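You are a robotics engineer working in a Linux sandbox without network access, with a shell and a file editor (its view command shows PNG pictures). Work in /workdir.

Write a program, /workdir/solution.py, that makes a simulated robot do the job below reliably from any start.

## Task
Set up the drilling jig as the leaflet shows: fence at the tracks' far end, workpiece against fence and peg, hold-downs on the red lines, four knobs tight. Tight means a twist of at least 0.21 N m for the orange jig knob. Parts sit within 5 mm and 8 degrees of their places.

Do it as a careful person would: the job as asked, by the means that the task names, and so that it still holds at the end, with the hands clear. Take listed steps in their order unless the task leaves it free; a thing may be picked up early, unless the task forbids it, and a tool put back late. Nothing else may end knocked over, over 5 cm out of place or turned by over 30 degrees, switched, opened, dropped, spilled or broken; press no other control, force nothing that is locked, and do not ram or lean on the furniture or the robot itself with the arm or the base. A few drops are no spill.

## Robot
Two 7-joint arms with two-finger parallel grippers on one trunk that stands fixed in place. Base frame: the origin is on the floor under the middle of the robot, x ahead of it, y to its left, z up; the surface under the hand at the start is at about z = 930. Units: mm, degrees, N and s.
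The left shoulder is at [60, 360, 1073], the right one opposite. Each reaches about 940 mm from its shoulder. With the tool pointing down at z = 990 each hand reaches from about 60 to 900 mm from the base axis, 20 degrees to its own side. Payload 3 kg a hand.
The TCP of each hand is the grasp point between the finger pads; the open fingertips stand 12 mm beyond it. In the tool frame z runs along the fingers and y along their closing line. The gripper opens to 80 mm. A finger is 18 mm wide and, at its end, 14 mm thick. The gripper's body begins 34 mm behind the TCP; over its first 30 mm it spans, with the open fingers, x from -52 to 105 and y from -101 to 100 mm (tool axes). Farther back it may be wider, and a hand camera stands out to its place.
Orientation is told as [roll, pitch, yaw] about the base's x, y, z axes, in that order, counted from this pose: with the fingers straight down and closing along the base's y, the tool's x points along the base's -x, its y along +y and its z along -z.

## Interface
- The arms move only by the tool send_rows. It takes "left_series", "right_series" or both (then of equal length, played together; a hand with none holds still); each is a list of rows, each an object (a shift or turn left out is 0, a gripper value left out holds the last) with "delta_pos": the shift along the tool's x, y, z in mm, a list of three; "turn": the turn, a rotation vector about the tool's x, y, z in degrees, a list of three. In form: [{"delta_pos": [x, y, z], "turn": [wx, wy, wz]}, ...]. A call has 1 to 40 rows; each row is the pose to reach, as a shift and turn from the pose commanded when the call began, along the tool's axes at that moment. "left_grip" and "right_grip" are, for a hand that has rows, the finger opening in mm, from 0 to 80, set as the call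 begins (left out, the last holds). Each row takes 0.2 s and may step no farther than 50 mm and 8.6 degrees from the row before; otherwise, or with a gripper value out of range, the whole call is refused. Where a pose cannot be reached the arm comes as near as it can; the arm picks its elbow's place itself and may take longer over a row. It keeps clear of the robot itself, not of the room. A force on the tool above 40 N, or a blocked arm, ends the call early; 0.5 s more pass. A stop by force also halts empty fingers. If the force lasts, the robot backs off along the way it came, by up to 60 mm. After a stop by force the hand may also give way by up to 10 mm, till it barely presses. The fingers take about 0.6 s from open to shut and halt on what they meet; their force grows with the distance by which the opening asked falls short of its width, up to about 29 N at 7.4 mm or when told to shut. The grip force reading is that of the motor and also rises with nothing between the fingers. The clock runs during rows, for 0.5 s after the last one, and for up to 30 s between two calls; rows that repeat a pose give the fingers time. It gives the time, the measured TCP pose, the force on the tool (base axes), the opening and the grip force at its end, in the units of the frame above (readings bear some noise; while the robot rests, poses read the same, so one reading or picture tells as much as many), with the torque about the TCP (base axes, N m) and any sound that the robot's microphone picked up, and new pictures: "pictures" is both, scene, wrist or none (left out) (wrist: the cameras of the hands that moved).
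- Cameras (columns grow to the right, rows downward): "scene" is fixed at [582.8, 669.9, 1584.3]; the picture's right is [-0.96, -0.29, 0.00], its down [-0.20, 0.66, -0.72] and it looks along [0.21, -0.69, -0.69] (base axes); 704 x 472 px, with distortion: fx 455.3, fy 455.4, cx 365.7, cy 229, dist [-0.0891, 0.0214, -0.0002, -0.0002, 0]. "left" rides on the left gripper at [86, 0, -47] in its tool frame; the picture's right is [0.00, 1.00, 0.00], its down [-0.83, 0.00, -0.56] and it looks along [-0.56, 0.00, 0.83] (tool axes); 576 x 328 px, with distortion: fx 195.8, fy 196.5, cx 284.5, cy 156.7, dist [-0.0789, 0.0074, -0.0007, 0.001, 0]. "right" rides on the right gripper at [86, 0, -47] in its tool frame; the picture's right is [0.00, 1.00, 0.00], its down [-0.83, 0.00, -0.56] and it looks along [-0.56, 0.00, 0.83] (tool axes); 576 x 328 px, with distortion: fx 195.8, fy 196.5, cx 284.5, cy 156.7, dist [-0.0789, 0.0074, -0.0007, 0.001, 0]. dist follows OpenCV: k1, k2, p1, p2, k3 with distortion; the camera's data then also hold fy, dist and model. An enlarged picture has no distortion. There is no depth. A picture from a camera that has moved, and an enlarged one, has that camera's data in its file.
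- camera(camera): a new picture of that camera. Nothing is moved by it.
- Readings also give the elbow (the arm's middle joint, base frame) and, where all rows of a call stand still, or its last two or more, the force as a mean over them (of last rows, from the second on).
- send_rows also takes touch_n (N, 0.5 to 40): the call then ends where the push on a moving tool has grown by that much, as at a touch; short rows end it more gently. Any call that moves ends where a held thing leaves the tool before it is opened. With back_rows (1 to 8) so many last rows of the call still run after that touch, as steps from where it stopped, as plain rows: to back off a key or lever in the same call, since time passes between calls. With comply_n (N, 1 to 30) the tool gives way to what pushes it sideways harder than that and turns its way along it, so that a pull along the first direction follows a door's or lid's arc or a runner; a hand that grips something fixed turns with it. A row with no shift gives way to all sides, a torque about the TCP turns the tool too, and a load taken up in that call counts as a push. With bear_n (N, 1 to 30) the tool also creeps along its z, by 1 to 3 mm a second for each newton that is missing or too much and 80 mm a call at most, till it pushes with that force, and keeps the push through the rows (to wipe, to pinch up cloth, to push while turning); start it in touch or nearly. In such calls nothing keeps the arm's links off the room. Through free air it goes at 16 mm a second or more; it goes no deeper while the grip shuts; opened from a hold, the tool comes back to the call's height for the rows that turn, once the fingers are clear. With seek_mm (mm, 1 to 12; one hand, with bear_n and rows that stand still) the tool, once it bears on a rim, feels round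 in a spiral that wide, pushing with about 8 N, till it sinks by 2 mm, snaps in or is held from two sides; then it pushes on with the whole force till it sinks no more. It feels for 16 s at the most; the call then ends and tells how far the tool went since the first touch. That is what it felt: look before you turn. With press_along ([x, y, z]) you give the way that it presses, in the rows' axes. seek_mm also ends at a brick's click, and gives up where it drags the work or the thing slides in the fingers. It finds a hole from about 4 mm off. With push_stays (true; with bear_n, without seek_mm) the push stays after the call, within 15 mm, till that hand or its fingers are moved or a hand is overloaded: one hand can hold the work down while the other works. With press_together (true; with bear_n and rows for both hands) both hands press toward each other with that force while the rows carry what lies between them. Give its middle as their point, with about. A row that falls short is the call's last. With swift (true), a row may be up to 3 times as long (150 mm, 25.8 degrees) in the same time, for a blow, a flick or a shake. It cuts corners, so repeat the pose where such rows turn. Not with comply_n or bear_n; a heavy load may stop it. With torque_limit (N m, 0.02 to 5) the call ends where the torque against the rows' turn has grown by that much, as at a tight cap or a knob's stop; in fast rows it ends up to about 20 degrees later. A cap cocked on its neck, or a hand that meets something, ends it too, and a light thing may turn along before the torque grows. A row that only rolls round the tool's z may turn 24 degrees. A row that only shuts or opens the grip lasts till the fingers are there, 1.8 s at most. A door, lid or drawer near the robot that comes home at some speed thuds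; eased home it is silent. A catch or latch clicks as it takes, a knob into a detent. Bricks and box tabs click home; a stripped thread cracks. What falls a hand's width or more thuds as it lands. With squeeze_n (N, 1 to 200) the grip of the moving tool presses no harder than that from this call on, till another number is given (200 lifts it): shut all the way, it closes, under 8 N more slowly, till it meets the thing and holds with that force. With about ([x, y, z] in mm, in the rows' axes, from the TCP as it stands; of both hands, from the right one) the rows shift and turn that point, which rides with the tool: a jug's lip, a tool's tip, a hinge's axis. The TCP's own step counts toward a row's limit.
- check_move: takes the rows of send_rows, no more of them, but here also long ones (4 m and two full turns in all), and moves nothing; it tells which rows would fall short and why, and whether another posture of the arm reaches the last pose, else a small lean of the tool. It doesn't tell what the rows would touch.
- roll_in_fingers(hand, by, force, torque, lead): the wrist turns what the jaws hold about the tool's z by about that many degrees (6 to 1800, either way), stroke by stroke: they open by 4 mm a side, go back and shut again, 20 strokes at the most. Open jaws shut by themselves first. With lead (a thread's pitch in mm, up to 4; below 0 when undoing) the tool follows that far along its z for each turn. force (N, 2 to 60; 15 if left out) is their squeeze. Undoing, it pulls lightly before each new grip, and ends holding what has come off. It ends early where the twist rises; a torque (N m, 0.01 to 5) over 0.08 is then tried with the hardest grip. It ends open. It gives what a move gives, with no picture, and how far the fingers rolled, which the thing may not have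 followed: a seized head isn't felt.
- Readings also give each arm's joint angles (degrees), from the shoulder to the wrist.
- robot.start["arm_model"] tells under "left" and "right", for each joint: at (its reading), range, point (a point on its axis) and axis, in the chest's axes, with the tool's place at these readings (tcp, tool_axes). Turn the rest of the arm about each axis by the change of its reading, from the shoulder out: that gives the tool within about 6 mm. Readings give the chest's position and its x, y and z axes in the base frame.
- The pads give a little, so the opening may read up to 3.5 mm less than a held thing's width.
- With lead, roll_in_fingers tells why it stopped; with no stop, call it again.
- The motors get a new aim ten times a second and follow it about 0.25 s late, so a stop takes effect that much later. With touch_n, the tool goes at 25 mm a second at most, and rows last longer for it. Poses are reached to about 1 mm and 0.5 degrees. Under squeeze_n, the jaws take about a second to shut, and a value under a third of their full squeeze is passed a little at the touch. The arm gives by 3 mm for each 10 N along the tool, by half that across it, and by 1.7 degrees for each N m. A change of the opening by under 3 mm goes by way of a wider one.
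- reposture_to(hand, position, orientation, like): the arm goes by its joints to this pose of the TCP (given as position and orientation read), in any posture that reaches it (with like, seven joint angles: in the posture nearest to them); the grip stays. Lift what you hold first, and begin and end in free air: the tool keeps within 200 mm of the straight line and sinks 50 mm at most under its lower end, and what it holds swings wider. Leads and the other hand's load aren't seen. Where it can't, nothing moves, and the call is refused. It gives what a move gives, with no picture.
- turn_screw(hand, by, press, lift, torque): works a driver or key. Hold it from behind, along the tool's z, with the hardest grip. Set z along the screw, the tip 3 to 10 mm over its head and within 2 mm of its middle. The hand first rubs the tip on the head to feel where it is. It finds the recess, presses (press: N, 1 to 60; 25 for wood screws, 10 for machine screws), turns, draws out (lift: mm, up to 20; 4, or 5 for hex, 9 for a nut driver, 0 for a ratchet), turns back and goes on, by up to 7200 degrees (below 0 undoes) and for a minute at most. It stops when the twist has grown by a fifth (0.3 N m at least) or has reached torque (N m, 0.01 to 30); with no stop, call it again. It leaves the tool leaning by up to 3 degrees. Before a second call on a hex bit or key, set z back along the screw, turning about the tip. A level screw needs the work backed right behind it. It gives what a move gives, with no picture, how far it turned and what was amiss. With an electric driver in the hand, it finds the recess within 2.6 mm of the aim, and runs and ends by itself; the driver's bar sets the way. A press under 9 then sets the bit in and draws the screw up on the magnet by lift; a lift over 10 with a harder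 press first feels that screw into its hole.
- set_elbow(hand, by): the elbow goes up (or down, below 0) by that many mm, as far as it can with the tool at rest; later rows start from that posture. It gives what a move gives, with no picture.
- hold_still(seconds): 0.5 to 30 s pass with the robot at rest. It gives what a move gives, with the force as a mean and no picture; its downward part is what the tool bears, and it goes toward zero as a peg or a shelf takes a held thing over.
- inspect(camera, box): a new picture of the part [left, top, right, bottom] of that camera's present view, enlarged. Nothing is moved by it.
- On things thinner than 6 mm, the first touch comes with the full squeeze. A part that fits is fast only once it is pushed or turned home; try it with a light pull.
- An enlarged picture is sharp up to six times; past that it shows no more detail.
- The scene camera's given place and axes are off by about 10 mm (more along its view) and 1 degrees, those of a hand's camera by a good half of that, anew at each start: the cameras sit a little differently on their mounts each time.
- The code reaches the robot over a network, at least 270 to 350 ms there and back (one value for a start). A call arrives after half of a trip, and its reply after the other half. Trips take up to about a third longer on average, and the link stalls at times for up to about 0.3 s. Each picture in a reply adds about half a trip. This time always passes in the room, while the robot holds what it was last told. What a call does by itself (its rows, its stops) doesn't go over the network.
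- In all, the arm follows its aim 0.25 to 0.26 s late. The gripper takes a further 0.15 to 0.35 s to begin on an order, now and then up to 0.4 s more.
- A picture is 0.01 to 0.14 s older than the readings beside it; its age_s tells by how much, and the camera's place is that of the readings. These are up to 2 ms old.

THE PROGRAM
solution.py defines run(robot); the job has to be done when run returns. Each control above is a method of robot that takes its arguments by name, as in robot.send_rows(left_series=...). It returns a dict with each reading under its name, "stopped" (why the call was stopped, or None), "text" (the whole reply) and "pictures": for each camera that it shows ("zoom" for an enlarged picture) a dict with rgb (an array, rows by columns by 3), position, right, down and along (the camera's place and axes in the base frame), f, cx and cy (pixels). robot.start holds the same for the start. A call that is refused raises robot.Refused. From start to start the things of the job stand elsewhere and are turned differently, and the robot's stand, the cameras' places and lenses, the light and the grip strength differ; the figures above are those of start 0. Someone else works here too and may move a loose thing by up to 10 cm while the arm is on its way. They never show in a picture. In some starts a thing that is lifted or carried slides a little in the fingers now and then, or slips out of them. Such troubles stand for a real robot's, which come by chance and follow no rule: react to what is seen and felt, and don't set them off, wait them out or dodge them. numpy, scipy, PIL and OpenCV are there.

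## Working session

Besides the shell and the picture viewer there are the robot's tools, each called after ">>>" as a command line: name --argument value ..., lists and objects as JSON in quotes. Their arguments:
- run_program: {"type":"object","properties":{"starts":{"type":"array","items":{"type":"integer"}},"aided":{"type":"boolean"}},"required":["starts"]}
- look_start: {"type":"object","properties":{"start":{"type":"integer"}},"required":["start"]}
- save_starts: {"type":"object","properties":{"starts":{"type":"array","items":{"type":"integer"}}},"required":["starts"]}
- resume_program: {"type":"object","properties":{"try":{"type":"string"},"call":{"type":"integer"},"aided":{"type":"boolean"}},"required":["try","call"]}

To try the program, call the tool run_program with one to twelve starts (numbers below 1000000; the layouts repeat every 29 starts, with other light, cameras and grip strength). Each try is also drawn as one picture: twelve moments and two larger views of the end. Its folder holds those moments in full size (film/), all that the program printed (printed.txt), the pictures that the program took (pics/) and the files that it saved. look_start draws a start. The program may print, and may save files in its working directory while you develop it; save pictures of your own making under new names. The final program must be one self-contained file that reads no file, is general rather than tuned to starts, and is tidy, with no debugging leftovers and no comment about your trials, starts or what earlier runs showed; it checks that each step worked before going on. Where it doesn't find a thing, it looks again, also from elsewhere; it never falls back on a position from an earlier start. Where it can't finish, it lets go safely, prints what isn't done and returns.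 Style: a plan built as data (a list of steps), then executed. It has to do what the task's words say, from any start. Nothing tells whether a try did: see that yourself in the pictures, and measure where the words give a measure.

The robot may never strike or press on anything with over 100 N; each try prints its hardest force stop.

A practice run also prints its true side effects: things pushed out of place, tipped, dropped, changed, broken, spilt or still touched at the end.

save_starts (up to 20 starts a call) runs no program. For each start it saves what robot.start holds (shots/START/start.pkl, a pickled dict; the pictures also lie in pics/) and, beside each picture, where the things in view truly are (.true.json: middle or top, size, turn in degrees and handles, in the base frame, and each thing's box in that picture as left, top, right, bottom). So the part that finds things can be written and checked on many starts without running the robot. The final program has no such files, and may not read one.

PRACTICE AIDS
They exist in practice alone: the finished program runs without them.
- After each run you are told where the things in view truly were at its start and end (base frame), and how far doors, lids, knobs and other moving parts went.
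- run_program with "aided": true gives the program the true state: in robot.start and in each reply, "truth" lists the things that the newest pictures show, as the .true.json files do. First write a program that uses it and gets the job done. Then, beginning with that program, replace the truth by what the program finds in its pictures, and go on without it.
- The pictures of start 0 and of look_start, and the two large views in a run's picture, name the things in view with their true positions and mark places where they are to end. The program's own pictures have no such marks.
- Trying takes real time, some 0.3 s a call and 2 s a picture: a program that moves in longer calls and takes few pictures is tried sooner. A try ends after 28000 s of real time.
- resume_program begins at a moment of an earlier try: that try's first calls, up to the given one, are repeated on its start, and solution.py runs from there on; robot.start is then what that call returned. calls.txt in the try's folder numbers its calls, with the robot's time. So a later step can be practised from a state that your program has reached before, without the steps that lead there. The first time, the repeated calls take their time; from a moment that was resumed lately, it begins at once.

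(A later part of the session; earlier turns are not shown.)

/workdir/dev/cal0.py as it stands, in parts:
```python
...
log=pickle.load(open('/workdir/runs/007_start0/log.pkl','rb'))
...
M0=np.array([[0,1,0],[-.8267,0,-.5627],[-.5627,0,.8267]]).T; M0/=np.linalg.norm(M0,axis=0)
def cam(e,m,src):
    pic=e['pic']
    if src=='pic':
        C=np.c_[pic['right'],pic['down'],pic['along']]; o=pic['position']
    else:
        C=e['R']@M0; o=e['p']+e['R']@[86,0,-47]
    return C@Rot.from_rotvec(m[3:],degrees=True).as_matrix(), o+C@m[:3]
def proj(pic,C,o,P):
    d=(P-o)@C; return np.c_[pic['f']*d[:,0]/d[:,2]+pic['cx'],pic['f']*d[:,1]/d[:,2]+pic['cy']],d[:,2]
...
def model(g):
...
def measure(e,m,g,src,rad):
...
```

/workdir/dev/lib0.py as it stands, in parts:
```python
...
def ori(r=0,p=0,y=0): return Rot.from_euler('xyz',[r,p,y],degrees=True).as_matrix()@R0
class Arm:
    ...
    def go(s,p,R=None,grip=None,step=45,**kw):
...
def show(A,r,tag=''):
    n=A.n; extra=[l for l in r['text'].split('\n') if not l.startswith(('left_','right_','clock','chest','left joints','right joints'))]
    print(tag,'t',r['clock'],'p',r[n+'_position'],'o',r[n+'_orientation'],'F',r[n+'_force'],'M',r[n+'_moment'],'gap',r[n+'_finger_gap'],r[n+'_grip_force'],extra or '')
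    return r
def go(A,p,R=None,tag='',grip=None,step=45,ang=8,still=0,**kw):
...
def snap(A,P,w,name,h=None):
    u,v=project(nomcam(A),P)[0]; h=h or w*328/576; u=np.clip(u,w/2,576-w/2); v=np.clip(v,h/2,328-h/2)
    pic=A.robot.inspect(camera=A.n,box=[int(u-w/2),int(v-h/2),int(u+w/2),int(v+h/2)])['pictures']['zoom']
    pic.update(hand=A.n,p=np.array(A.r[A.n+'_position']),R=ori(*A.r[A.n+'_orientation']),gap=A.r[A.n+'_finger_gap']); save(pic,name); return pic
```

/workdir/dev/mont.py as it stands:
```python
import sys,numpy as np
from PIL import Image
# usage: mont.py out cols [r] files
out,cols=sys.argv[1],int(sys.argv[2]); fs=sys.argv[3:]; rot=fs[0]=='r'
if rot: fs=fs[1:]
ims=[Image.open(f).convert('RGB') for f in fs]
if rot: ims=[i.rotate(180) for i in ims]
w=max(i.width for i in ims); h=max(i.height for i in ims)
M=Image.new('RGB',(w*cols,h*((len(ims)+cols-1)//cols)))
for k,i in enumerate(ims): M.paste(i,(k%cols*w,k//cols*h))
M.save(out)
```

```bash
cd /workdir; cat > dev/cal3.py <<'E'
import cal0
from cal0 import *
L=pickle.load(open('/workdir/runs/009_start0/log.pkl','rb'))
for k in (3,9,20): 
    pic=L[k][2]; log.append(dict(pic=pic,p=pic['p'],R=pic['R'],hand='left',name='z'))
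for n in ('peg_over','bolt_down','bolt_free'):
    pic=pickle.load(open(f'/workdir/runs/008_start0/{n}.pkl','rb')); log.append(dict(pic=pic,p=pic['p'],R=pic['R'],hand='left',name=n[-4:]))
x=np.r_[-8.1,.94,14.37,.04,-.18,-.44,3.82,4.76,-6.56,.07,.15,.35,13,97.5,20,1.25,48,73,8.3,52,148,100,16.,1,1,0,0,0,0,0,0]
m=lambda x,e:x[:6] if e['hand']=='left' else x[6:12]
def sc(e,x):
    k=e['hand']!='left'; return dict(e,pic=dict(e['pic'],f=e['pic']['f']*x[23+k]),p=e['p']+x[25+3*k:28+3*k])
for free in ([],[23,24],[25,26,27,28,29,30],list(range(23,31))):
  y=x.copy(); idx=list(range(22))+free
  for rad in (2,1.2,1):
    obs=[measure(sc(e,y),m(y,e),y[12:23],'tcp',rad) for e in log]
    def res(v,split=False):
        y[idx]=v; P=model(y[12:23])[0]; r=[]
        for e,ob in zip(log,obs):
            e=sc(e,y); C,o=cam(e,m(y,e),'tcp'); uv,_=proj(e['pic'],C,o,P[ob[:,0].astype(int)])
            r.append(((uv-ob[:,1:3])*ob[:,3:5]).sum(1)*ob[:,5])
        return r if split else np.concatenate(r)
    v=least_squares(res,y[idx],loss='cauchy',f_scale=.25).x
  r=res(v,True); print(y[:12].round(2),y[12:22].round(2),y[23:].round(3)); print(' '.join(f"{e['name']}{np.median(abs(q)):.2f}" for e,q in zip(log,r)), np.median(abs(np.concatenate(r))))
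e=sc(log[23],y); C,o=cam(e,m(y,e),'tcp'); im=cv2.resize(e['pic']['rgb'],None,fx=2,fy=2,interpolation=cv2.INTER_CUBIC)
for u in proj(e['pic'],C,o,model(y[12:23])[0])[0]: cv2.circle(im,tuple((u*2+.5).round().astype(int).tolist()),1,(0,255,0),-1)
cv2.imwrite('/workdir/pics/a.png',im[...,::-1])
E
cd dev; python3 cal3.py
```

```text
[-7.97  1.22 14.41  0.1  -0.22 -0.43  3.71  5.05 -6.84  0.14  0.18  0.32] [ 13.05  97.53  20.01   1.31  47.95  73.32   8.36  51.93 148.11  99.98] [1. 1. 0. 0. 0. 0. 0. 0.]
a0.15 a0.28 a0.23 b0.08 b0.11 b0.16 c0.07 c0.08 c0.24 d0.30 d0.22 d0.16 e0.11 e0.18 e0.15 f0.06 f0.10 f0.30 g0.09 g0.10 g0.17 h0.19 h0.01 z0.26 z0.10 z0.07 over0.12 down0.38 free0.23 0.1682463774743872
[-7.96  1.19 14.32  0.09 -0.22 -0.44  3.74  5.12 -6.51  0.17  0.17  0.31] [ 13.05  97.53  20.     1.31  47.95  73.32   8.35  51.92 148.13  99.98] [1.001 0.998 0.    0.    0.    0.    0.    0.   ]
a0.15 a0.28 a0.23 b0.07 b0.10 b0.16 c0.09 c0.08 c0.25 d0.30 d0.22 d0.16 e0.11 e0.18 e0.14 f0.05 f0.10 f0.29 g0.08 g0.10 g0.16 h0.18 h0.12 z0.28 z0.11 z0.06 over0.13 down0.40 free0.22 0.16473359027893136
[ -7.97   1.36  14.13   0.09  -0.22  -0.43   3.84  20.31 -29.35   0.14
   0.15   0.35] [ 13.05  97.5   20.03   1.26  47.99  73.32   8.35  51.93 148.1   99.96] [ 1.000e+00  1.000e+00  8.500e-02 -1.000e-03 -3.520e-01  1.510e-01
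  5.900e-02 -2.724e+01]
a0.16 a0.31 a0.23 b0.07 b0.11 b0.16 c0.08 c0.10 c0.23 d0.26 d0.21 d0.15 e0.12 e0.21 e0.14 f0.12 f0.12 f0.28 g0.04 g0.10 g0.17 h0.08 h0.12 z0.26 z0.08 z0.07 over0.12 down0.45 free0.27 0.16843613887779435
[ -7.96   1.31  13.95   0.06  -0.22  -0.44   3.89  28.73 -40.64   0.22
   0.15   0.33] [ 13.05  97.47  20.01   1.25  47.96  73.32   8.35  51.93 148.09  99.95] [ 1.0010e+00  9.9500e-01  5.7000e-02 -3.0000e-03 -3.5800e-01  2.4500e-01
  2.7000e-02 -4.1853e+01]
a0.15 a0.31 a0.23 b0.07 b0.11 b0.16 c0.08 c0.10 c0.24 d0.29 d0.21 d0.16 e0.12 e0.22 e0.14 f0.12 f0.14 f0.27 g0.04 g0.09 g0.18 h0.06 h0.12 z0.26 z0.07 z0.06 over0.13 down0.44 free0.23 0.16547090107675577
```

View /workdir/pics/a.png

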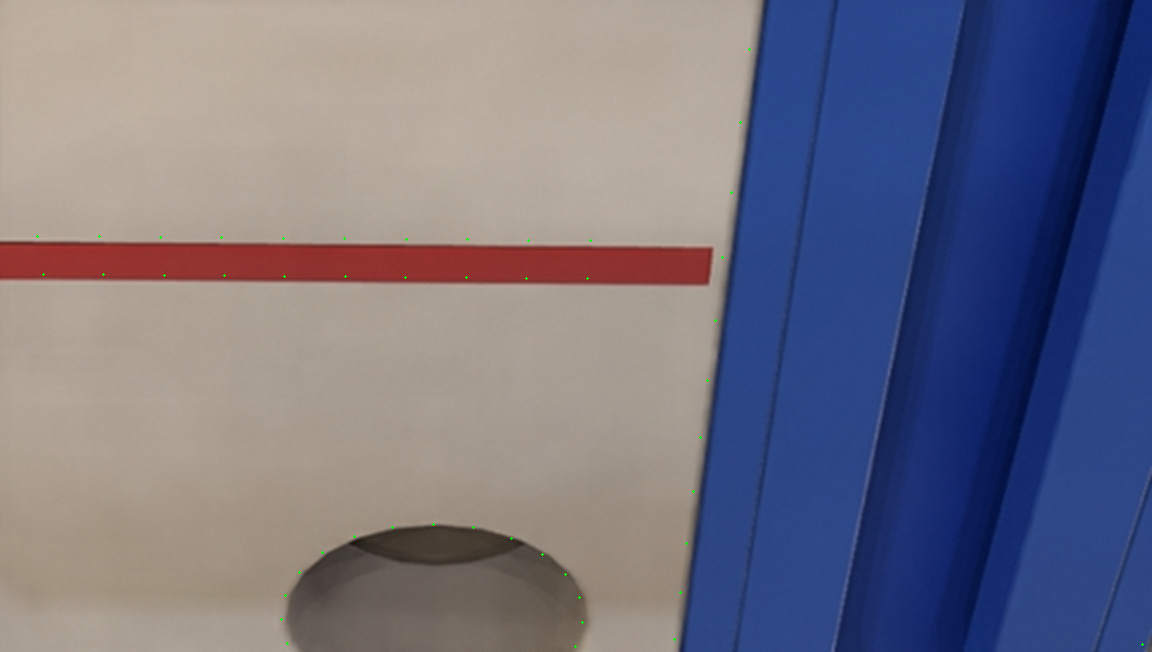

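```bash
cd /workdir; cat >> dev/lib0.py <<'E'
def meas(A): return np.array(A.r[A.n+'_position'])
def nudge(A,p,tol=.35,n=4,w=(1,1,1)):
    p=np.array(p,float)
    for k in range(n):
        e=p-meas(A)
        if np.abs(e*w).max()<=tol: break
        go(A,A.p+e*.8)
    print('nudged',k,(meas(A)-p).round(1))
def Rz(a): return Rot.from_euler('z',a,degrees=True).as_matrix()
E
cat dev/lib0.py > solution.py; cat >> solution.py <<'E'
def run(robot):
    L=Arm(robot,'left'); Rr=Arm(robot,'right')
    go(L,[560,200,1100]); go(Rr,[450,-380,1120])
    for (bx,by,bz,yaw),ty,xe in (((650,385,930,-16),90,800),((572,270,942,-109),-110,680)):
        go(L,[bx,by,1040],ori(0,0,yaw),grip=30)
        go(L,[bx,by,bz+38],step=20); nudge(L,[bx,by,bz+38],.7)
        go(L,L.p,grip=0,tag='shut'); h=meas(L)[2]-bz
        go(L,[bx,by,1050])
        go(L,[570,ty,1050],ori(0,0,-90))
        go(L,[570,ty,966+3+h],step=20); nudge(L,[570,ty,966+3+h],.4,w=(.2,1,.5))
        go(L,L.p+[40,0,0],tag='enter',touch_n=8,step=5)
        go(L,L.p+[0,0,-8],tag='floor',touch_n=3,step=2); print('floor',meas(L)[2]-h)
        snap(L,meas(L)-[0,0,h-6],110,f'floor{ty}')
        go(L,L.p+[0,0,.7],tag='ease',still=2)
        go(L,L.p+[45,0,0],tag='lips',touch_n=8,step=5)
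        go(L,L.p+[0,0,5],tag='uplips',touch_n=3,step=1); print('ceil',meas(L)[2]-h)
        go(L,L.p+[0,0,-1],tag='ease',still=2)
        go(L,[xe,L.p[1],L.p[2]],tag='slide',touch_n=8,step=10)
        go(L,L.p,grip=24,tag='open')
        go(L,L.p+[-20,0,60])
    go(L,[600,200,1080],ori(0,0,0),grip=75)
    go(Rr,[680,-110,1050],grip=30); go(Rr,[680,-110,1003],step=20); go(Rr,Rr.p,grip=0,tag='shut')
    go(Rr,[800,-110,1003],tag='slide',touch_n=8,step=10); go(Rr,Rr.p,grip=24); go(Rr,Rr.p+[-20,0,60])
    snap(Rr,[795,-110,995],110,'rbolt')
    go(Rr,[450,-380,1120])
    # fence, off centre, to the table's middle
    go(L,[665,197,1040]); go(L,[665,197,966],step=20); go(L,L.p,grip=0,tag='shut'); go(L,[665,197,1060],still=6,tag='lift')
    snap(L,[720,197,1060],400,'fence_off')
    go(L,[680,40,1060],ori(0,0,90),tag='turn'); go(L,[680,40,990],touch_n=5,step=10,tag='set'); go(L,L.p,grip=75); go(L,L.p+[0,0,60])
E
```

```text
(no output)
```

>>> run_program --starts '[0]'

```text
start 0: the program ran to its end; ended at 108 s after 58 calls; force stops 0; side effects: none; picture: runs/010_start0/film.png
truly, at the start (base frame, mm): stop peg middle [769.0, 349.0, 964.0], turned 142.0 degrees; walnut jig fence middle [715.0, 197.0, 958.0], turned 0.0 degrees; cherry workpiece middle [670.0, -234.0, 952.0], turned -24.0 degrees; hold-down arm middle [544.0, -384.0, 942.0], turned -41.0 degrees; hold-down arm middle [827.0, -276.0, 949.0], turned -166.0 degrees; track bolt middle [650.0, 385.0, 955.0], turned -16.0 degrees; track bolt middle [869.0, 334.0, 967.0], turned 39.0 degrees; track bolt middle [572.0, 270.0, 967.0], turned -109.0 degrees; track bolt middle [855.0, 35.0, 967.0], turned -89.0 degrees; orange jig knob middle [562.0, -288.0, 953.0], turned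 174.0 degrees; orange jig knob middle [585.0, -452.0, 941.0], turned 25.0 degrees; orange jig knob middle [658.0, -320.0, 953.0], turned -105.0 degrees; orange jig knob middle [734.0, -421.0, 941.0], turned 99.0 degrees; drill table middle [710.0, -10.0, 960.0], turned -90.0 degrees; jig parts board middle [740.0, -10.0, 946.0], turned -90.0 degrees
truly, at the end (base frame, mm): stop peg middle [769.0, 349.0, 964.0], turned 142.0 degrees; walnut jig fence middle [679.0, 91.0, 994.0], turned 90.0 degrees; cherry workpiece middle [670.0, -234.0, 952.0], turned -24.0 degrees; hold-down arm middle [544.0, -384.0, 942.0], turned -41.0 degrees; hold-down arm middle [827.0, -276.0, 949.0], turned -166.0 degrees; track bolt middle [796.0, 89.0, 992.0], turned -90.0 degrees; track bolt middle [869.0, 334.0, 967.0], turned 39.0 degrees; track bolt middle [795.0, -110.0, 992.0], turned -90.0 degrees; track bolt middle [855.0, 35.0, 967.0], turned -89.0 degrees; orange jig knob middle [562.0, -288.0, 953.0], turned 174.0 degrees; orange jig knob middle [585.0, -452.0, 941.0], turned 25.0 degrees; orange jig knob middle [658.0, -320.0, 953.0], turned -105.0 degrees; orange jig knob middle [734.0, -421.0, 941.0], turned 99.0 degrees; drill table middle [711.0, -10.0, 960.0], turned -90.0 degrees; jig parts board middle [740.0, -10.0, 946.0], turned -90.0 degrees; leaflet middle [1048.0, 9.0, 1063.0], turned -92.0 degrees
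1, -89.8] F [1.1, 0.6, 0.4] M [0.01, 0.02, 0.0] gap 24.2 0.0 
nudged 0 [-0.4  0.6 -0.2]
shut t 43.1 p [571.5, 271.1, 979.5] o [0.2, -0.1, -109.2] F [-0.4, 0.2, -0.3] M [0.01, 0.01, -0.01] gap 6.8 29.2 
nudged 3 [-0.1 -0.7  0.4]
enter t 54.8 p [609.9, -110.1, 1008.1] o [-0.1, 0.0, -90.1] F [0.3, 0.2, -0.3] M [0.02, 0.0, 0.01] gap 6.8 28.7 
floor t 56.3 p [610.1, -110.2, 1005.1] o [-0.1, 0.0, -90.1] F [0.5, 0.0, 0.5] M [0.0, 0.01, 0.05] gap 6.8 28.7 ["stopped in row 4 (left hand): the force on the tool changed by as much as was asked; the commanded pose now lies on the row's line, as far along as the tool got"]
floor 967.6
ease t 58.3 p [609.9, -110.3, 1005.8] o [-0.1, 0.0, -90.1] F [0.1, -0.7, -0.1] M [-0.01, -0.02, 0.01] gap 6.8 28.6 
lips t 61.1 p [653.7, -110.4, 1005.4] o [-0.1, 0.0, -90.1] F [-0.5, 0.7, -0.5] M [0.0, -0.04, 0.0] gap 6.8 29.4 
uplips t 62.5 p [654.4, -110.0, 1005.6] o [0.0, -0.1, -90.1] F [-0.2, -1.0, -1.6] M [0.0, -0.05, -0.03] gap 6.8 29.0 ["stopped in row 3 (left hand): the force on the tool changed by as much as was asked; the commanded pose now lies on the row's line, as far along as the tool got"]
ceil 968.1
ease t 64.0 p [654.4, -110.1, 1005.0] o [-0.1, 0.0, -90.1] F [-0.3, 0.4, 1.0] M [-0.02, 0.02, 0.03] gap 6.8 29.3 
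slide t 65.8 p [680.0, -110.5, 1005.1] o [-0.1, 0.0, -90.1] F [-0.5, 1.0, 2.7] M [-0.01, -0.03, 0.02] gap 6.8 29.1 
open t 67.2 p [679.8, -110.4, 1003.7] o [-0.1, 0.0, -90.1] F [-0.3, -0.5, 1.0] M [0.0, -0.03, -0.03] gap 24.0 0.1 
shut t 77.2 p [678.2, -110.5, 1005.9] o [0.0, 0.1, 0.0] F [-0.5, 0.3, 0.8] M [0.04, 0.0, 0.01] gap 7.1 29.2 
slide t 83.0 p [794.6, -110.3, 1006.0] o [0.0, 0.0, 0.0] F [0.1, -0.1, 3.6] M [0.01, -0.06, -0.03] gap 7.1 28.8 ["stopped in row 12 (right hand): the force on the tool changed by as much as was asked; the commanded pose now lies on the row's line, as far along as the tool got"]
shut t 95.0 p [664.6, 196.9, 963.8] o [-0.1, 0.1, -0.3] F [-0.2, -0.3, -0.3] M [-0.03, 0.04, -0.02] gap 49.9 28.8 
lift t 97.6 p [663.5, 197.9, 1058.7] o [0.0, 0.0, -0.2] F [-0.4, 0.9, -3.1] M [-0.01, 0.14, 0.0] gap 49.9 29.3 
turn t 101.4 p [677.9, 40.3, 1057.9] o [-0.1, 0.1, 89.1] F [0.2, 0.4, -3.3] M [-0.19, 0.02, 0.03] gap 49.9 28.8 
set t 105.0 p [679.0, 40.2, 999.6] o [0.0, -0.1, 89.7] F [0.5, -0.5, -2.4] M [-0.08, -0.01, 0.0] gap 49.9 28.4 ["stopped in row 7 (left hand): the force on the tool changed by as much as was asked; the commanded pose now lies on the row's line, as far along as the tool got"]
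```

```bash
cd /workdir/runs/010_start0; head -c 2500 printed.txt | cut -c1-190; tail -1 calls.txt; python3 ../../dev/mont.py ../../pics/a.png 2 r floor*.png rbolt.png fence_off.png
```

```text
nudged 2 [-0.1  0.2  0.6]
shut t 10.5 p [650.2, 385.5, 968.1] o [-0.1, 0.1, -15.8] F [0.2, 0.2, 0.6] M [0.04, 0.01, 0.01] gap 7.0 29.1 
nudged 0 [-0.7  0.2 -0.6]
enter t 18.3 p [609.4, 90.5, 1006.6] o [0.0, 0.1, -89.7] F [0.0, -1.2, -0.6] M [-0.02, 0.0, -0.02] gap 7.0 28.9 
floor t 19.7 p [609.4, 90.2, 1005.6] o [0.0, 0.1, -89.7] F [-0.4, -0.4, 0.7] M [-0.01, -0.01, 0.0] gap 7.0 29.2 ["stopped in row 3 (left hand): the force on the tool changed by as much as wa
floor 967.5
ease t 21.6 p [610.5, 90.5, 1005.7] o [0.0, 0.1, -89.8] F [-0.3, 0.2, -1.0] M [-0.04, 0.0, -0.02] gap 7.0 29.1 
lips t 24.3 p [654.1, 89.6, 1006.1] o [0.0, 0.1, -89.7] F [0.6, 0.1, -0.6] M [-0.02, 0.01, 0.01] gap 7.0 28.9 
uplips t 25.6 p [654.1, 89.3, 1006.2] o [0.0, 0.1, -89.7] F [0.2, 0.0, 0.0] M [-0.02, 0.0, -0.01] gap 7.0 28.8 ["stopped in row 3 (left hand): the force on the tool changed by as much as was
ceil 968.1
ease t 27.1 p [654.4, 89.2, 1005.6] o [0.0, 0.3, -89.7] F [-0.8, 2.8, 1.8] M [0.04, -0.01, -0.02] gap 7.0 29.3 
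slide t 33.9 p [796.2, 89.1, 1005.8] o [0.0, 0.1, -89.8] F [0.6, 0.2, -0.7] M [-0.01, 0.01, 0.0] gap 7.0 28.4 ["stopped in row 15 (left hand): the force on the tool changed by as much as was
open t 35.3 p [796.2, 89.2, 1005.7] o [0.0, 0.1, -89.8] F [1.1, 0.6, 0.4] M [0.01, 0.02, 0.0] gap 24.2 0.0 
nudged 0 [-0.4  0.6 -0.2]
shut t 43.1 p [571.5, 271.1, 979.5] o [0.2, -0.1, -109.2] F [-0.4, 0.2, -0.3] M [0.01, 0.01, -0.01] gap 6.8 29.2 
nudged 3 [-0.1 -0.7  0.4]
enter t 54.8 p [609.9, -110.1, 1008.1] o [-0.1, 0.0, -90.1] F [0.3, 0.2, -0.3] M [0.02, 0.0, 0.01] gap 6.8 28.7 
floor t 56.3 p [610.1, -110.2, 1005.1] o [-0.1, 0.0, -90.1] F [0.5, 0.0, 0.5] M [0.0, 0.01, 0.05] gap 6.8 28.7 ["stopped in row 4 (left hand): the force on the tool changed by as much as was
floor 967.6
ease t 58.3 p [609.9, -110.3, 1005.8] o [-0.1, 0.0, -90.1] F [0.1, -0.7, -0.1] M [-0.01, -0.02, 0.01] gap 6.8 28.6 
lips t 61.1 p [653.7, -110.4, 1005.4] o [-0.1, 0.0, -90.1] F [-0.5, 0.7, -0.5] M [0.0, -0.04, 0.0] gap 6.8 29.4 
uplips t 62.5 p [654.4, -110.0, 1005.6] o [0.0, -0.1, -90.1] F [-0.2, -1.0, -1.6] M [0.0, -0.05, -0.03] gap 6.8 29.0 ["stopped in row 
58 107.6 s send_rows
```

View /workdir/pics/a.png

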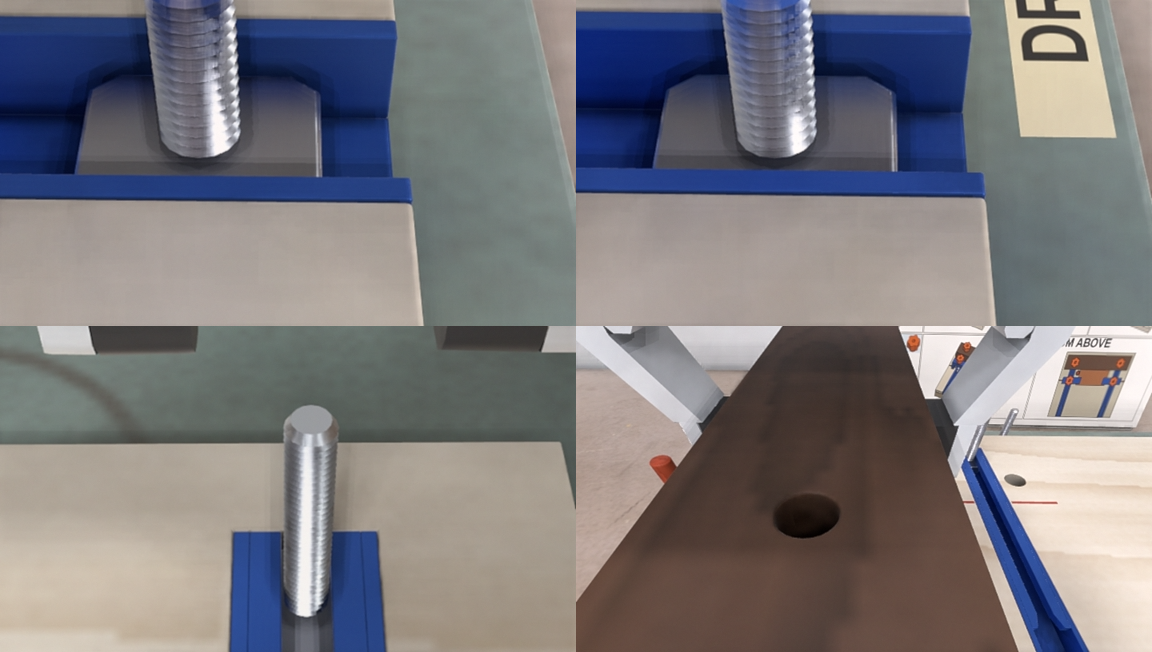

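```bash
cd /workdir; cat dev/lib0.py > solution.py; cat >> solution.py <<'E'
def run(robot):
    L=Arm(robot,'left'); Rr=Arm(robot,'right'); L.r=Rr.r=robot.start
    Rf=Rot.from_euler('x',-20,degrees=True).as_matrix()@ori(0,0,90)
    go(L,[679.3,130.6,1060],Rf,tag='pre',grip=70); go(L,[679.3,130.6,1005],step=20); nudge(L,[679.3,130.6,1005],.6); go(L,L.p,grip=0,tag='shut')
    off=meas(L)-[679.3,90.6,978]; off[0]=0; print(L.r['left_joint angles'])
    go(L,L.p+[0,0,50],tag='lift'); t=np.array([795.7,-10.5,978])+off
    go(L,t+[0,0,44],tag='over'); nudge(L,t+[0,0,44],.4); print(L.r['left_joint angles'])
    snap(L,[795,-60,1040],300,'fence_over')
    go(L,L.p-[0,0,48],touch_n=4,step=5,tag='down'); print(meas(L)-t)
    go(L,L.p,grip=66,tag='open'); go(L,L.p+[-10,20,60]); go(L,[600,200,1080],ori(0,0,0),grip=75)
    go(Rr,[658,-320,1040],ori(0,0,-15),grip=50); go(Rr,[658,-320,961],step=20); nudge(Rr,[658,-320,961],.5); go(Rr,Rr.p,grip=0,tag='shut'); h=meas(Rr)[2]-942
    go(Rr,Rr.p+[0,0,100]); snap(Rr,meas(Rr),130,'knob_in')
    t=np.array([795.2,-110.3,1016.5+h+5])
    go(Rr,t+[-30,0,15],ori(0,0,0)); snap(Rr,[795,-110,1015],110,'tip')
    go(Rr,t,step=10); nudge(Rr,t,.35)
    go(Rr,Rr.p-[0,0,14],touch_n=3,step=2,tag='touch'); print('bottom',meas(Rr)[2]-h)
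    snap(Rr,[795,-110,1015],110,'touch')
    for k in range(3):
        go(Rr,Rr.p,Rz(-30)@Rr.R,tag='turn',bear_n=4,still=1); Rr.p=meas(Rr); print('bottom',meas(Rr)[2]-h)
    r=robot.roll_in_fingers(hand='right',by=720,lead=1.25,torque=.3); show(Rr,r,'roll'); Rr.r=r
    snap(Rr,[795,-110,1015],130,'roll1')
    r=robot.roll_in_fingers(hand='right',by=1800,lead=1.25,torque=.3); show(Rr,r,'roll'); Rr.r=r
    snap(Rr,[795,-110,1015],130,'roll2')
E
```

```text
(no output)
```

>>> resume_program --try "runs/010_start0" --call 58

```text
start 0: the program ran to its end; ended at 288 s after 38 calls; force stops 0; side effects: none; picture: runs/011_start0/film.png
truly, at the start (base frame, mm): stop peg middle [769.0, 349.0, 964.0], turned 142.0 degrees; walnut jig fence middle [715.0, 197.0, 958.0], turned 0.0 degrees; cherry workpiece middle [670.0, -234.0, 952.0], turned -24.0 degrees; hold-down arm middle [544.0, -384.0, 942.0], turned -41.0 degrees; hold-down arm middle [827.0, -276.0, 949.0], turned -166.0 degrees; track bolt middle [650.0, 385.0, 955.0], turned -16.0 degrees; track bolt middle [869.0, 334.0, 967.0], turned 39.0 degrees; track bolt middle [572.0, 270.0, 967.0], turned -109.0 degrees; track bolt middle [855.0, 35.0, 967.0], turned -89.0 degrees; orange jig knob middle [562.0, -288.0, 953.0], turned 174.0 degrees; orange jig knob middle [585.0, -452.0, 941.0], turned 25.0 degrees; orange jig knob middle [658.0, -320.0, 953.0], turned -105.0 degrees; orange jig knob middle [734.0, -421.0, 941.0], turned 99.0 degrees; drill table middle [710.0, -10.0, 960.0], turned -90.0 degrees; jig parts board middle [740.0, -10.0, 946.0], turned -90.0 degrees
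truly, at the end (base frame, mm): stop peg middle [769.0, 349.0, 964.0], turned 142.0 degrees; walnut jig fence middle [796.0, -10.0, 994.0], turned 90.0 degrees; cherry workpiece middle [670.0, -234.0, 952.0], turned -24.0 degrees; hold-down arm middle [544.0, -384.0, 942.0], turned -41.0 degrees; hold-down arm middle [827.0, -276.0, 949.0], turned -166.0 degrees; track bolt middle [796.0, 89.0, 992.0], turned -90.0 degrees; track bolt middle [869.0, 334.0, 967.0], turned 39.0 degrees; track bolt middle [795.0, -110.0, 993.0], turned -92.0 degrees; track bolt middle [855.0, 35.0, 967.0], turned -89.0 degrees; orange jig knob middle [562.0, -288.0, 953.0], turned 174.0 degrees; orange jig knob middle [585.0, -452.0, 941.0], turned 25.0 degrees; orange jig knob middle [795.0, -110.0, 1021.0], turned -170.0 degrees; orange jig knob middle [734.0, -421.0, 941.0], turned 99.0 degrees; jig parts board middle [740.0, -10.0, 946.0], turned -90.0 degrees; drill table middle [710.0, -10.0, 960.0], turned -90.0 degrees; leaflet middle [1048.0, 9.0, 1063.0], turned -92.0 degrees
pre t 109.5 p [678.8, 131.6, 1061.8] o [-0.3, 20.0, 90.1] F [0.4, 0.2, 0.9] M [-0.02, 0.0, 0.02] gap 69.9 0.0 
nudged 1 [-0.3 -0.4 -0.3]
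shut t 113.8 p [679.7, 130.8, 1004.5] o [-0.1, 19.9, 90.0] F [-0.5, -0.7, 0.8] M [-0.16, -0.03, -0.08] gap 49.9 28.8 
[14.9, 20.4, 1.6, 103.0, 23.3, 53.0, 92.8]
lift t 115.0 p [679.5, 130.5, 1055.1] o [-0.1, 19.7, 90.0] F [0.4, -0.2, -2.2] M [0.12, 0.02, 0.0] gap 49.9 29.1 
over t 116.7 p [795.4, 31.2, 1049.5] o [0.1, 20.1, 90.1] F [0.1, -0.7, -3.3] M [0.12, -0.01, -0.02] gap 49.9 28.9 
nudged 3 [ 0.2 -0.   0.3]
[18.9, 52.7, 2.2, 44.2, 17.7, 76.5, 107.0]
down t 124.4 p [795.9, 29.5, 1004.5] o [0.0, 20.3, 90.1] F [0.9, 0.4, -2.5] M [0.03, -0.02, 0.02] gap 49.9 28.6 ["stopped in row 10 (left hand): the force on the tool changed by as much as was asked; the commanded pose now lies on the row's line, as far along as the tool got"]
[ 0.2 -0.2  0. ]
open t 125.8 p [795.9, 29.5, 1004.6] o [0.0, 20.3, 90.0] F [-0.2, 0.2, -0.5] M [-0.01, -0.01, 0.0] gap 65.8 0.1 
nudged 3 [ 0.5  0.3 -0.5]
shut t 141.4 p [658.5, -319.7, 960.5] o [0.1, 0.0, -15.1] F [0.1, -0.2, -0.3] M [0.01, 0.0, 0.02] gap 29.6 29.1 
nudged 2 [-0.1  0.2 -0.2]
touch t 151.4 p [795.0, -110.4, 1034.6] o [0.0, 0.2, -0.1] F [0.7, -0.5, 0.1] M [-0.01, 0.0, 0.0] gap 29.6 29.0 ["stopped in row 5 (right hand): the force on the tool changed by as much as was asked; the commanded pose now lies on the row's line, as far along as the tool got"]
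bottom 1016.0999999999999
turn t 153.8 p [795.5, -110.4, 1034.4] o [0.2, -0.1, -30.3] F [-0.5, -0.8, 5.1] M [-0.05, 0.04, 0.02] gap 29.6 29.2 
bottom 1015.9000000000001
turn t 155.6 p [795.2, -110.6, 1034.3] o [0.4, -0.2, -59.9] F [0.5, -0.6, 3.6] M [0.02, 0.01, 0.02] gap 29.6 29.0 
bottom 1015.8
turn t 157.4 p [795.1, -110.7, 1034.2] o [0.3, 0.0, -90.2] F [0.2, 1.3, 4.2] M [0.04, 0.02, 0.01] gap 29.6 29.1 
bottom 1015.7
roll t 219.4 p [794.7, -110.9, 1032.2] o [-0.1, -0.3, 89.7] F [0.1, 0.7, 0.3] M [-0.01, 0.02, 0.0] gap 45.8 0.1 ['fingers rolled: 720.0', 'strokes: 6']
roll t 287.3 p [794.9, -111.0, 1029.7] o [0.8, 0.1, -80.9] F [-1.1, -0.2, 0.0] M [-0.03, 0.0, 0.03] gap 45.8 0.1 ['fingers rolled: 1070.0', 'strokes: 7']
```

```bash
cd /workdir/runs/011*; pwd; head -c 1500 printed.txt | cut -c1-190; tail -12 calls.txt; python3 ../../dev/mont.py ../../pics/a.png 3 r fence_over.png knob_in.png tip.png touch.png roll?.png
```

```text
/workdir/runs/011_start0
pre t 109.5 p [678.8, 131.6, 1061.8] o [-0.3, 20.0, 90.1] F [0.4, 0.2, 0.9] M [-0.02, 0.0, 0.02] gap 69.9 0.0 
nudged 1 [-0.3 -0.4 -0.3]
shut t 113.8 p [679.7, 130.8, 1004.5] o [-0.1, 19.9, 90.0] F [-0.5, -0.7, 0.8] M [-0.16, -0.03, -0.08] gap 49.9 28.8 
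[14.9, 20.4, 1.6, 103.0, 23.3, 53.0, 92.8]
lift t 115.0 p [679.5, 130.5, 1055.1] o [-0.1, 19.7, 90.0] F [0.4, -0.2, -2.2] M [0.12, 0.02, 0.0] gap 49.9 29.1 
over t 116.7 p [795.4, 31.2, 1049.5] o [0.1, 20.1, 90.1] F [0.1, -0.7, -3.3] M [0.12, -0.01, -0.02] gap 49.9 28.9 
nudged 3 [ 0.2 -0.   0.3]
[18.9, 52.7, 2.2, 44.2, 17.7, 76.5, 107.0]
down t 124.4 p [795.9, 29.5, 1004.5] o [0.0, 20.3, 90.1] F [0.9, 0.4, -2.5] M [0.03, -0.02, 0.02] gap 49.9 28.6 ["stopped in row 10 (left hand): the force on the tool changed by as much as w
[ 0.2 -0.2  0. ]
open t 125.8 p [795.9, 29.5, 1004.6] o [0.0, 20.3, 90.0] F [-0.2, 0.2, -0.5] M [-0.01, -0.01, 0.0] gap 65.8 0.1 
nudged 3 [ 0.5  0.3 -0.5]
shut t 141.4 p [658.5, -319.7, 960.5] o [0.1, 0.0, -15.1] F [0.1, -0.2, -0.3] M [0.01, 0.0, 0.02] gap 29.6 29.1 
nudged 2 [-0.1  0.2 -0.2]
touch t 151.4 p [795.0, -110.4, 1034.6] o [0.0, 0.2, -0.1] F [0.7, -0.5, 0.1] M [-0.01, 0.0, 0.0] gap 29.6 29.0 ["stopped in row 5 (right hand): the force on the tool changed by as much as w
bottom 1016.0999999999999
turn t 153.8 p [795.5, -110
85 147.7 s send_rows
86 148.7 s send_rows
87 149.7 s send_rows
88 151.4 s send_rows
89 151.8 s inspect
90 153.8 s send_rows
91 155.6 s send_rows
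92 157.4 s send_rows
93 219.4 s roll_in_fingers
94 219.8 s inspect
95 287.3 s roll_in_fingers
96 287.6 s inspect
```

View /workdir/pics/a.png

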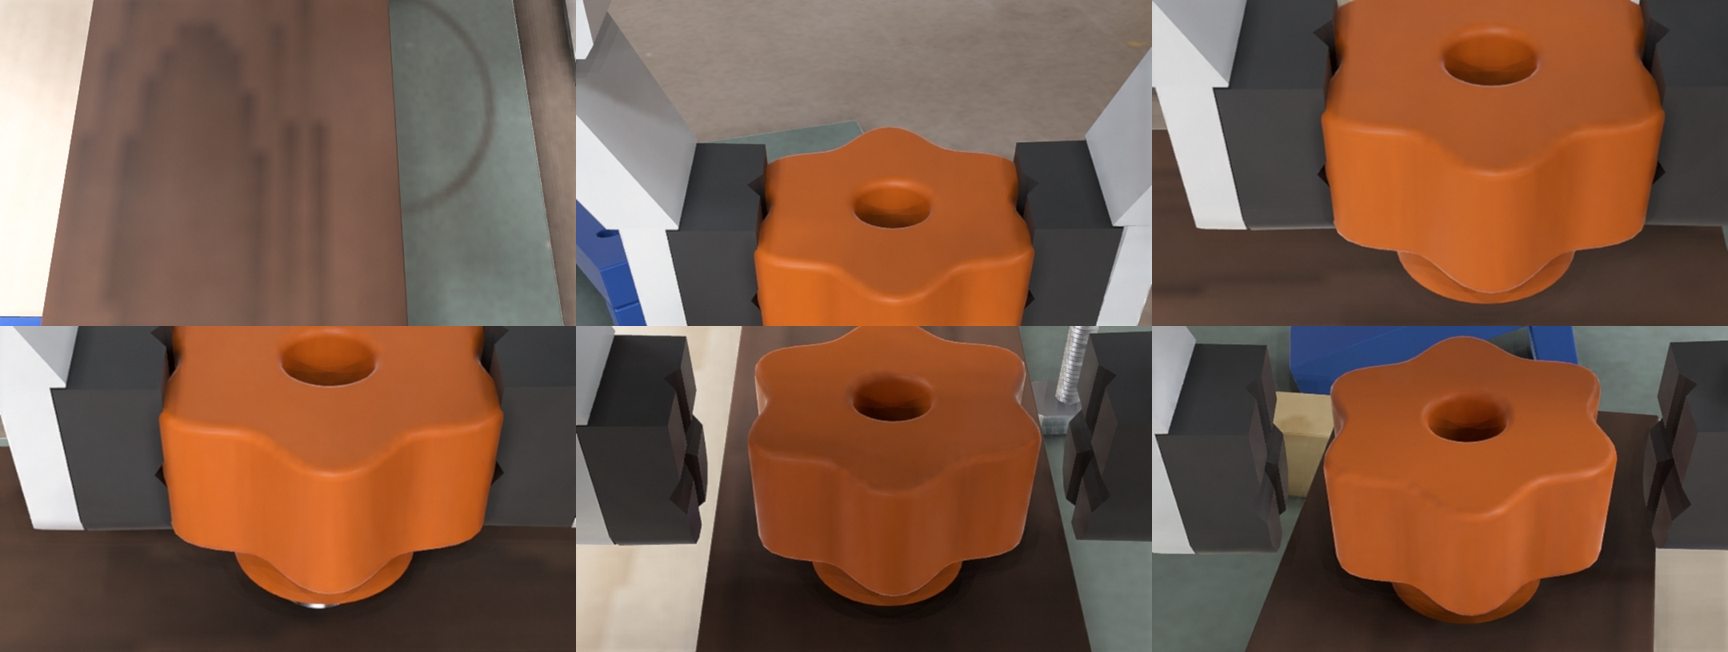

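```bash
cd /workdir
cat > dev/fing.py <<'E'
import cal0
from cal0 import *
M={'left':np.array([-8.0,1.2,14.3,.09,-.22,-.43]),'right':np.array([3.75,5.0,-6.7,.14,.18,.32])}
pics=[dict(e['pic'],hand=e['hand'],gap=e['gap']) for e in log if e['pic']['f']<300]
for n in ['008_start0/peg_in','008_start0/bolt_in','011_start0/knob_in','011_start0/roll1','011_start0/roll2','011_start0/touch','010_start0/rbolt']: pics.append(pickle.load(open(f'/workdir/runs/{n}.pkl','rb')))
def camt(h): m=M[h]; return M0@Rot.from_rotvec(m[3:],degrees=True).as_matrix(), np.array([86,0,-47])+M0@m[:3]
def fm(g,gap):
    x,t,z,x2,t2=g; P=[];D=[];N=[]
    for s in (1,-1):
        for k in np.linspace(.1,.75,10):
            P.append([x+(x2-x)*k,s*(gap/2+t+(t2-t)*k),z+(12-z)*k]); D.append([x2-x,0,12-z]); N.append([0,s,0])
            P.append([x-2*x*k,s*(gap/2+t),z]); D.append([1,0,0]); N.append([0,s,0])
    return np.array(P),np.array(D,float),np.array(N,float)
g=np.array([9,10,-10,9,10.])
for rad in (3,2,1,.7,.7):
    obs=[]
    for pic in pics:
        C,o=camt(pic['hand']); P,D,N=fm(g,pic['gap']); uv,z=proj(pic,C,o,P); t=proj(pic,C,o,P+.01*D)[0]-uv; t/=np.linalg.norm(t,axis=1)[:,None]; n=np.c_[t[:,1],-t[:,0]]
        n*=np.sign(((proj(pic,C,o,P+.1*N)[0]-uv)*n).sum(1))[:,None]; ch=pic['rgb'].mean(2)/255; out=[]
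        for i in range(len(P)):
            if not(3<uv[i,0]<573 and 3<uv[i,1]<323): continue
            R=max(3,rad*pic['f']/z[i]); s=np.arange(-R,R,.1); q=uv[i]+s[:,None]*n[i]
            pr=gaussian_filter1d(map_coordinates(ch,[q[:,1],q[:,0]],order=1,mode='nearest'),8,order=1)*10; j=pr.argmax()
            if pr[j]>.03: out.append((i,*q[j],*n[i],z[i]/pic['f']))
        obs.append(np.array(out).reshape(-1,6))
    def res(g):
        return [((proj(p,*camt(p['hand']),fm(g,p['gap'])[0][ob[:,0].astype(int)])[0]-ob[:,1:3])*ob[:,3:5]).sum(1)*ob[:,5] for p,ob in zip(pics,obs)]
    g=least_squares(lambda g:np.concatenate(res(g)),g,loss='cauchy',f_scale=.2).x
print(g.round(2),[(p['hand'][0],p['gap'],len(r),round(float(np.median(abs(r))),2)) for p,r in zip(pics,res(g)) if len(r)])
ims=[]
for pic in (pics[1],pics[-7],pics[-5],pics[-4]):
    im=pic['rgb'].copy(); C,o=camt(pic['hand'])
    for u in proj(pic,C,o,fm(g,pic['gap'])[0])[0]: cv2.circle(im,tuple(u.round().astype(int).tolist()),1,(0,255,0),-1)
    for u in proj(pic,C,o,np.array([[x,s*(pic['gap']/2+y),z] for x in(9,-9) for s in (1,-1) for y in (0,14) for z in (12,g[2])]))[0]: cv2.circle(im,tuple(u.round().astype(int).tolist()),2,(255,0,255),-1)
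    ims.append(im[::-1,::-1])
cv2.imwrite('/workdir/pics/a.png',np.vstack([np.hstack(ims[:2]),np.hstack(ims[2:])])[...,::-1])
E
cd dev; python3 fing.py
```

```text
[  9.44   9.28 -15.61   8.4    9.59] [('l', 80.1, 9, 0.07), ('l', 80.1, 13, 0.07), ('l', 80.1, 15, 0.07), ('l', 80.1, 16, 0.1), ('r', 79.9, 17, 0.1), ('r', 79.9, 16, 0.08), ('r', 79.9, 10, 0.06), ('l', 15.0, 15, 0.11), ('l', 7.0, 12, 0.12), ('r', 29.6, 15, 0.11), ('r', 45.8, 6, 0.07), ('r', 45.8, 6, 0.09), ('r', 29.6, 7, 0.11)]
```

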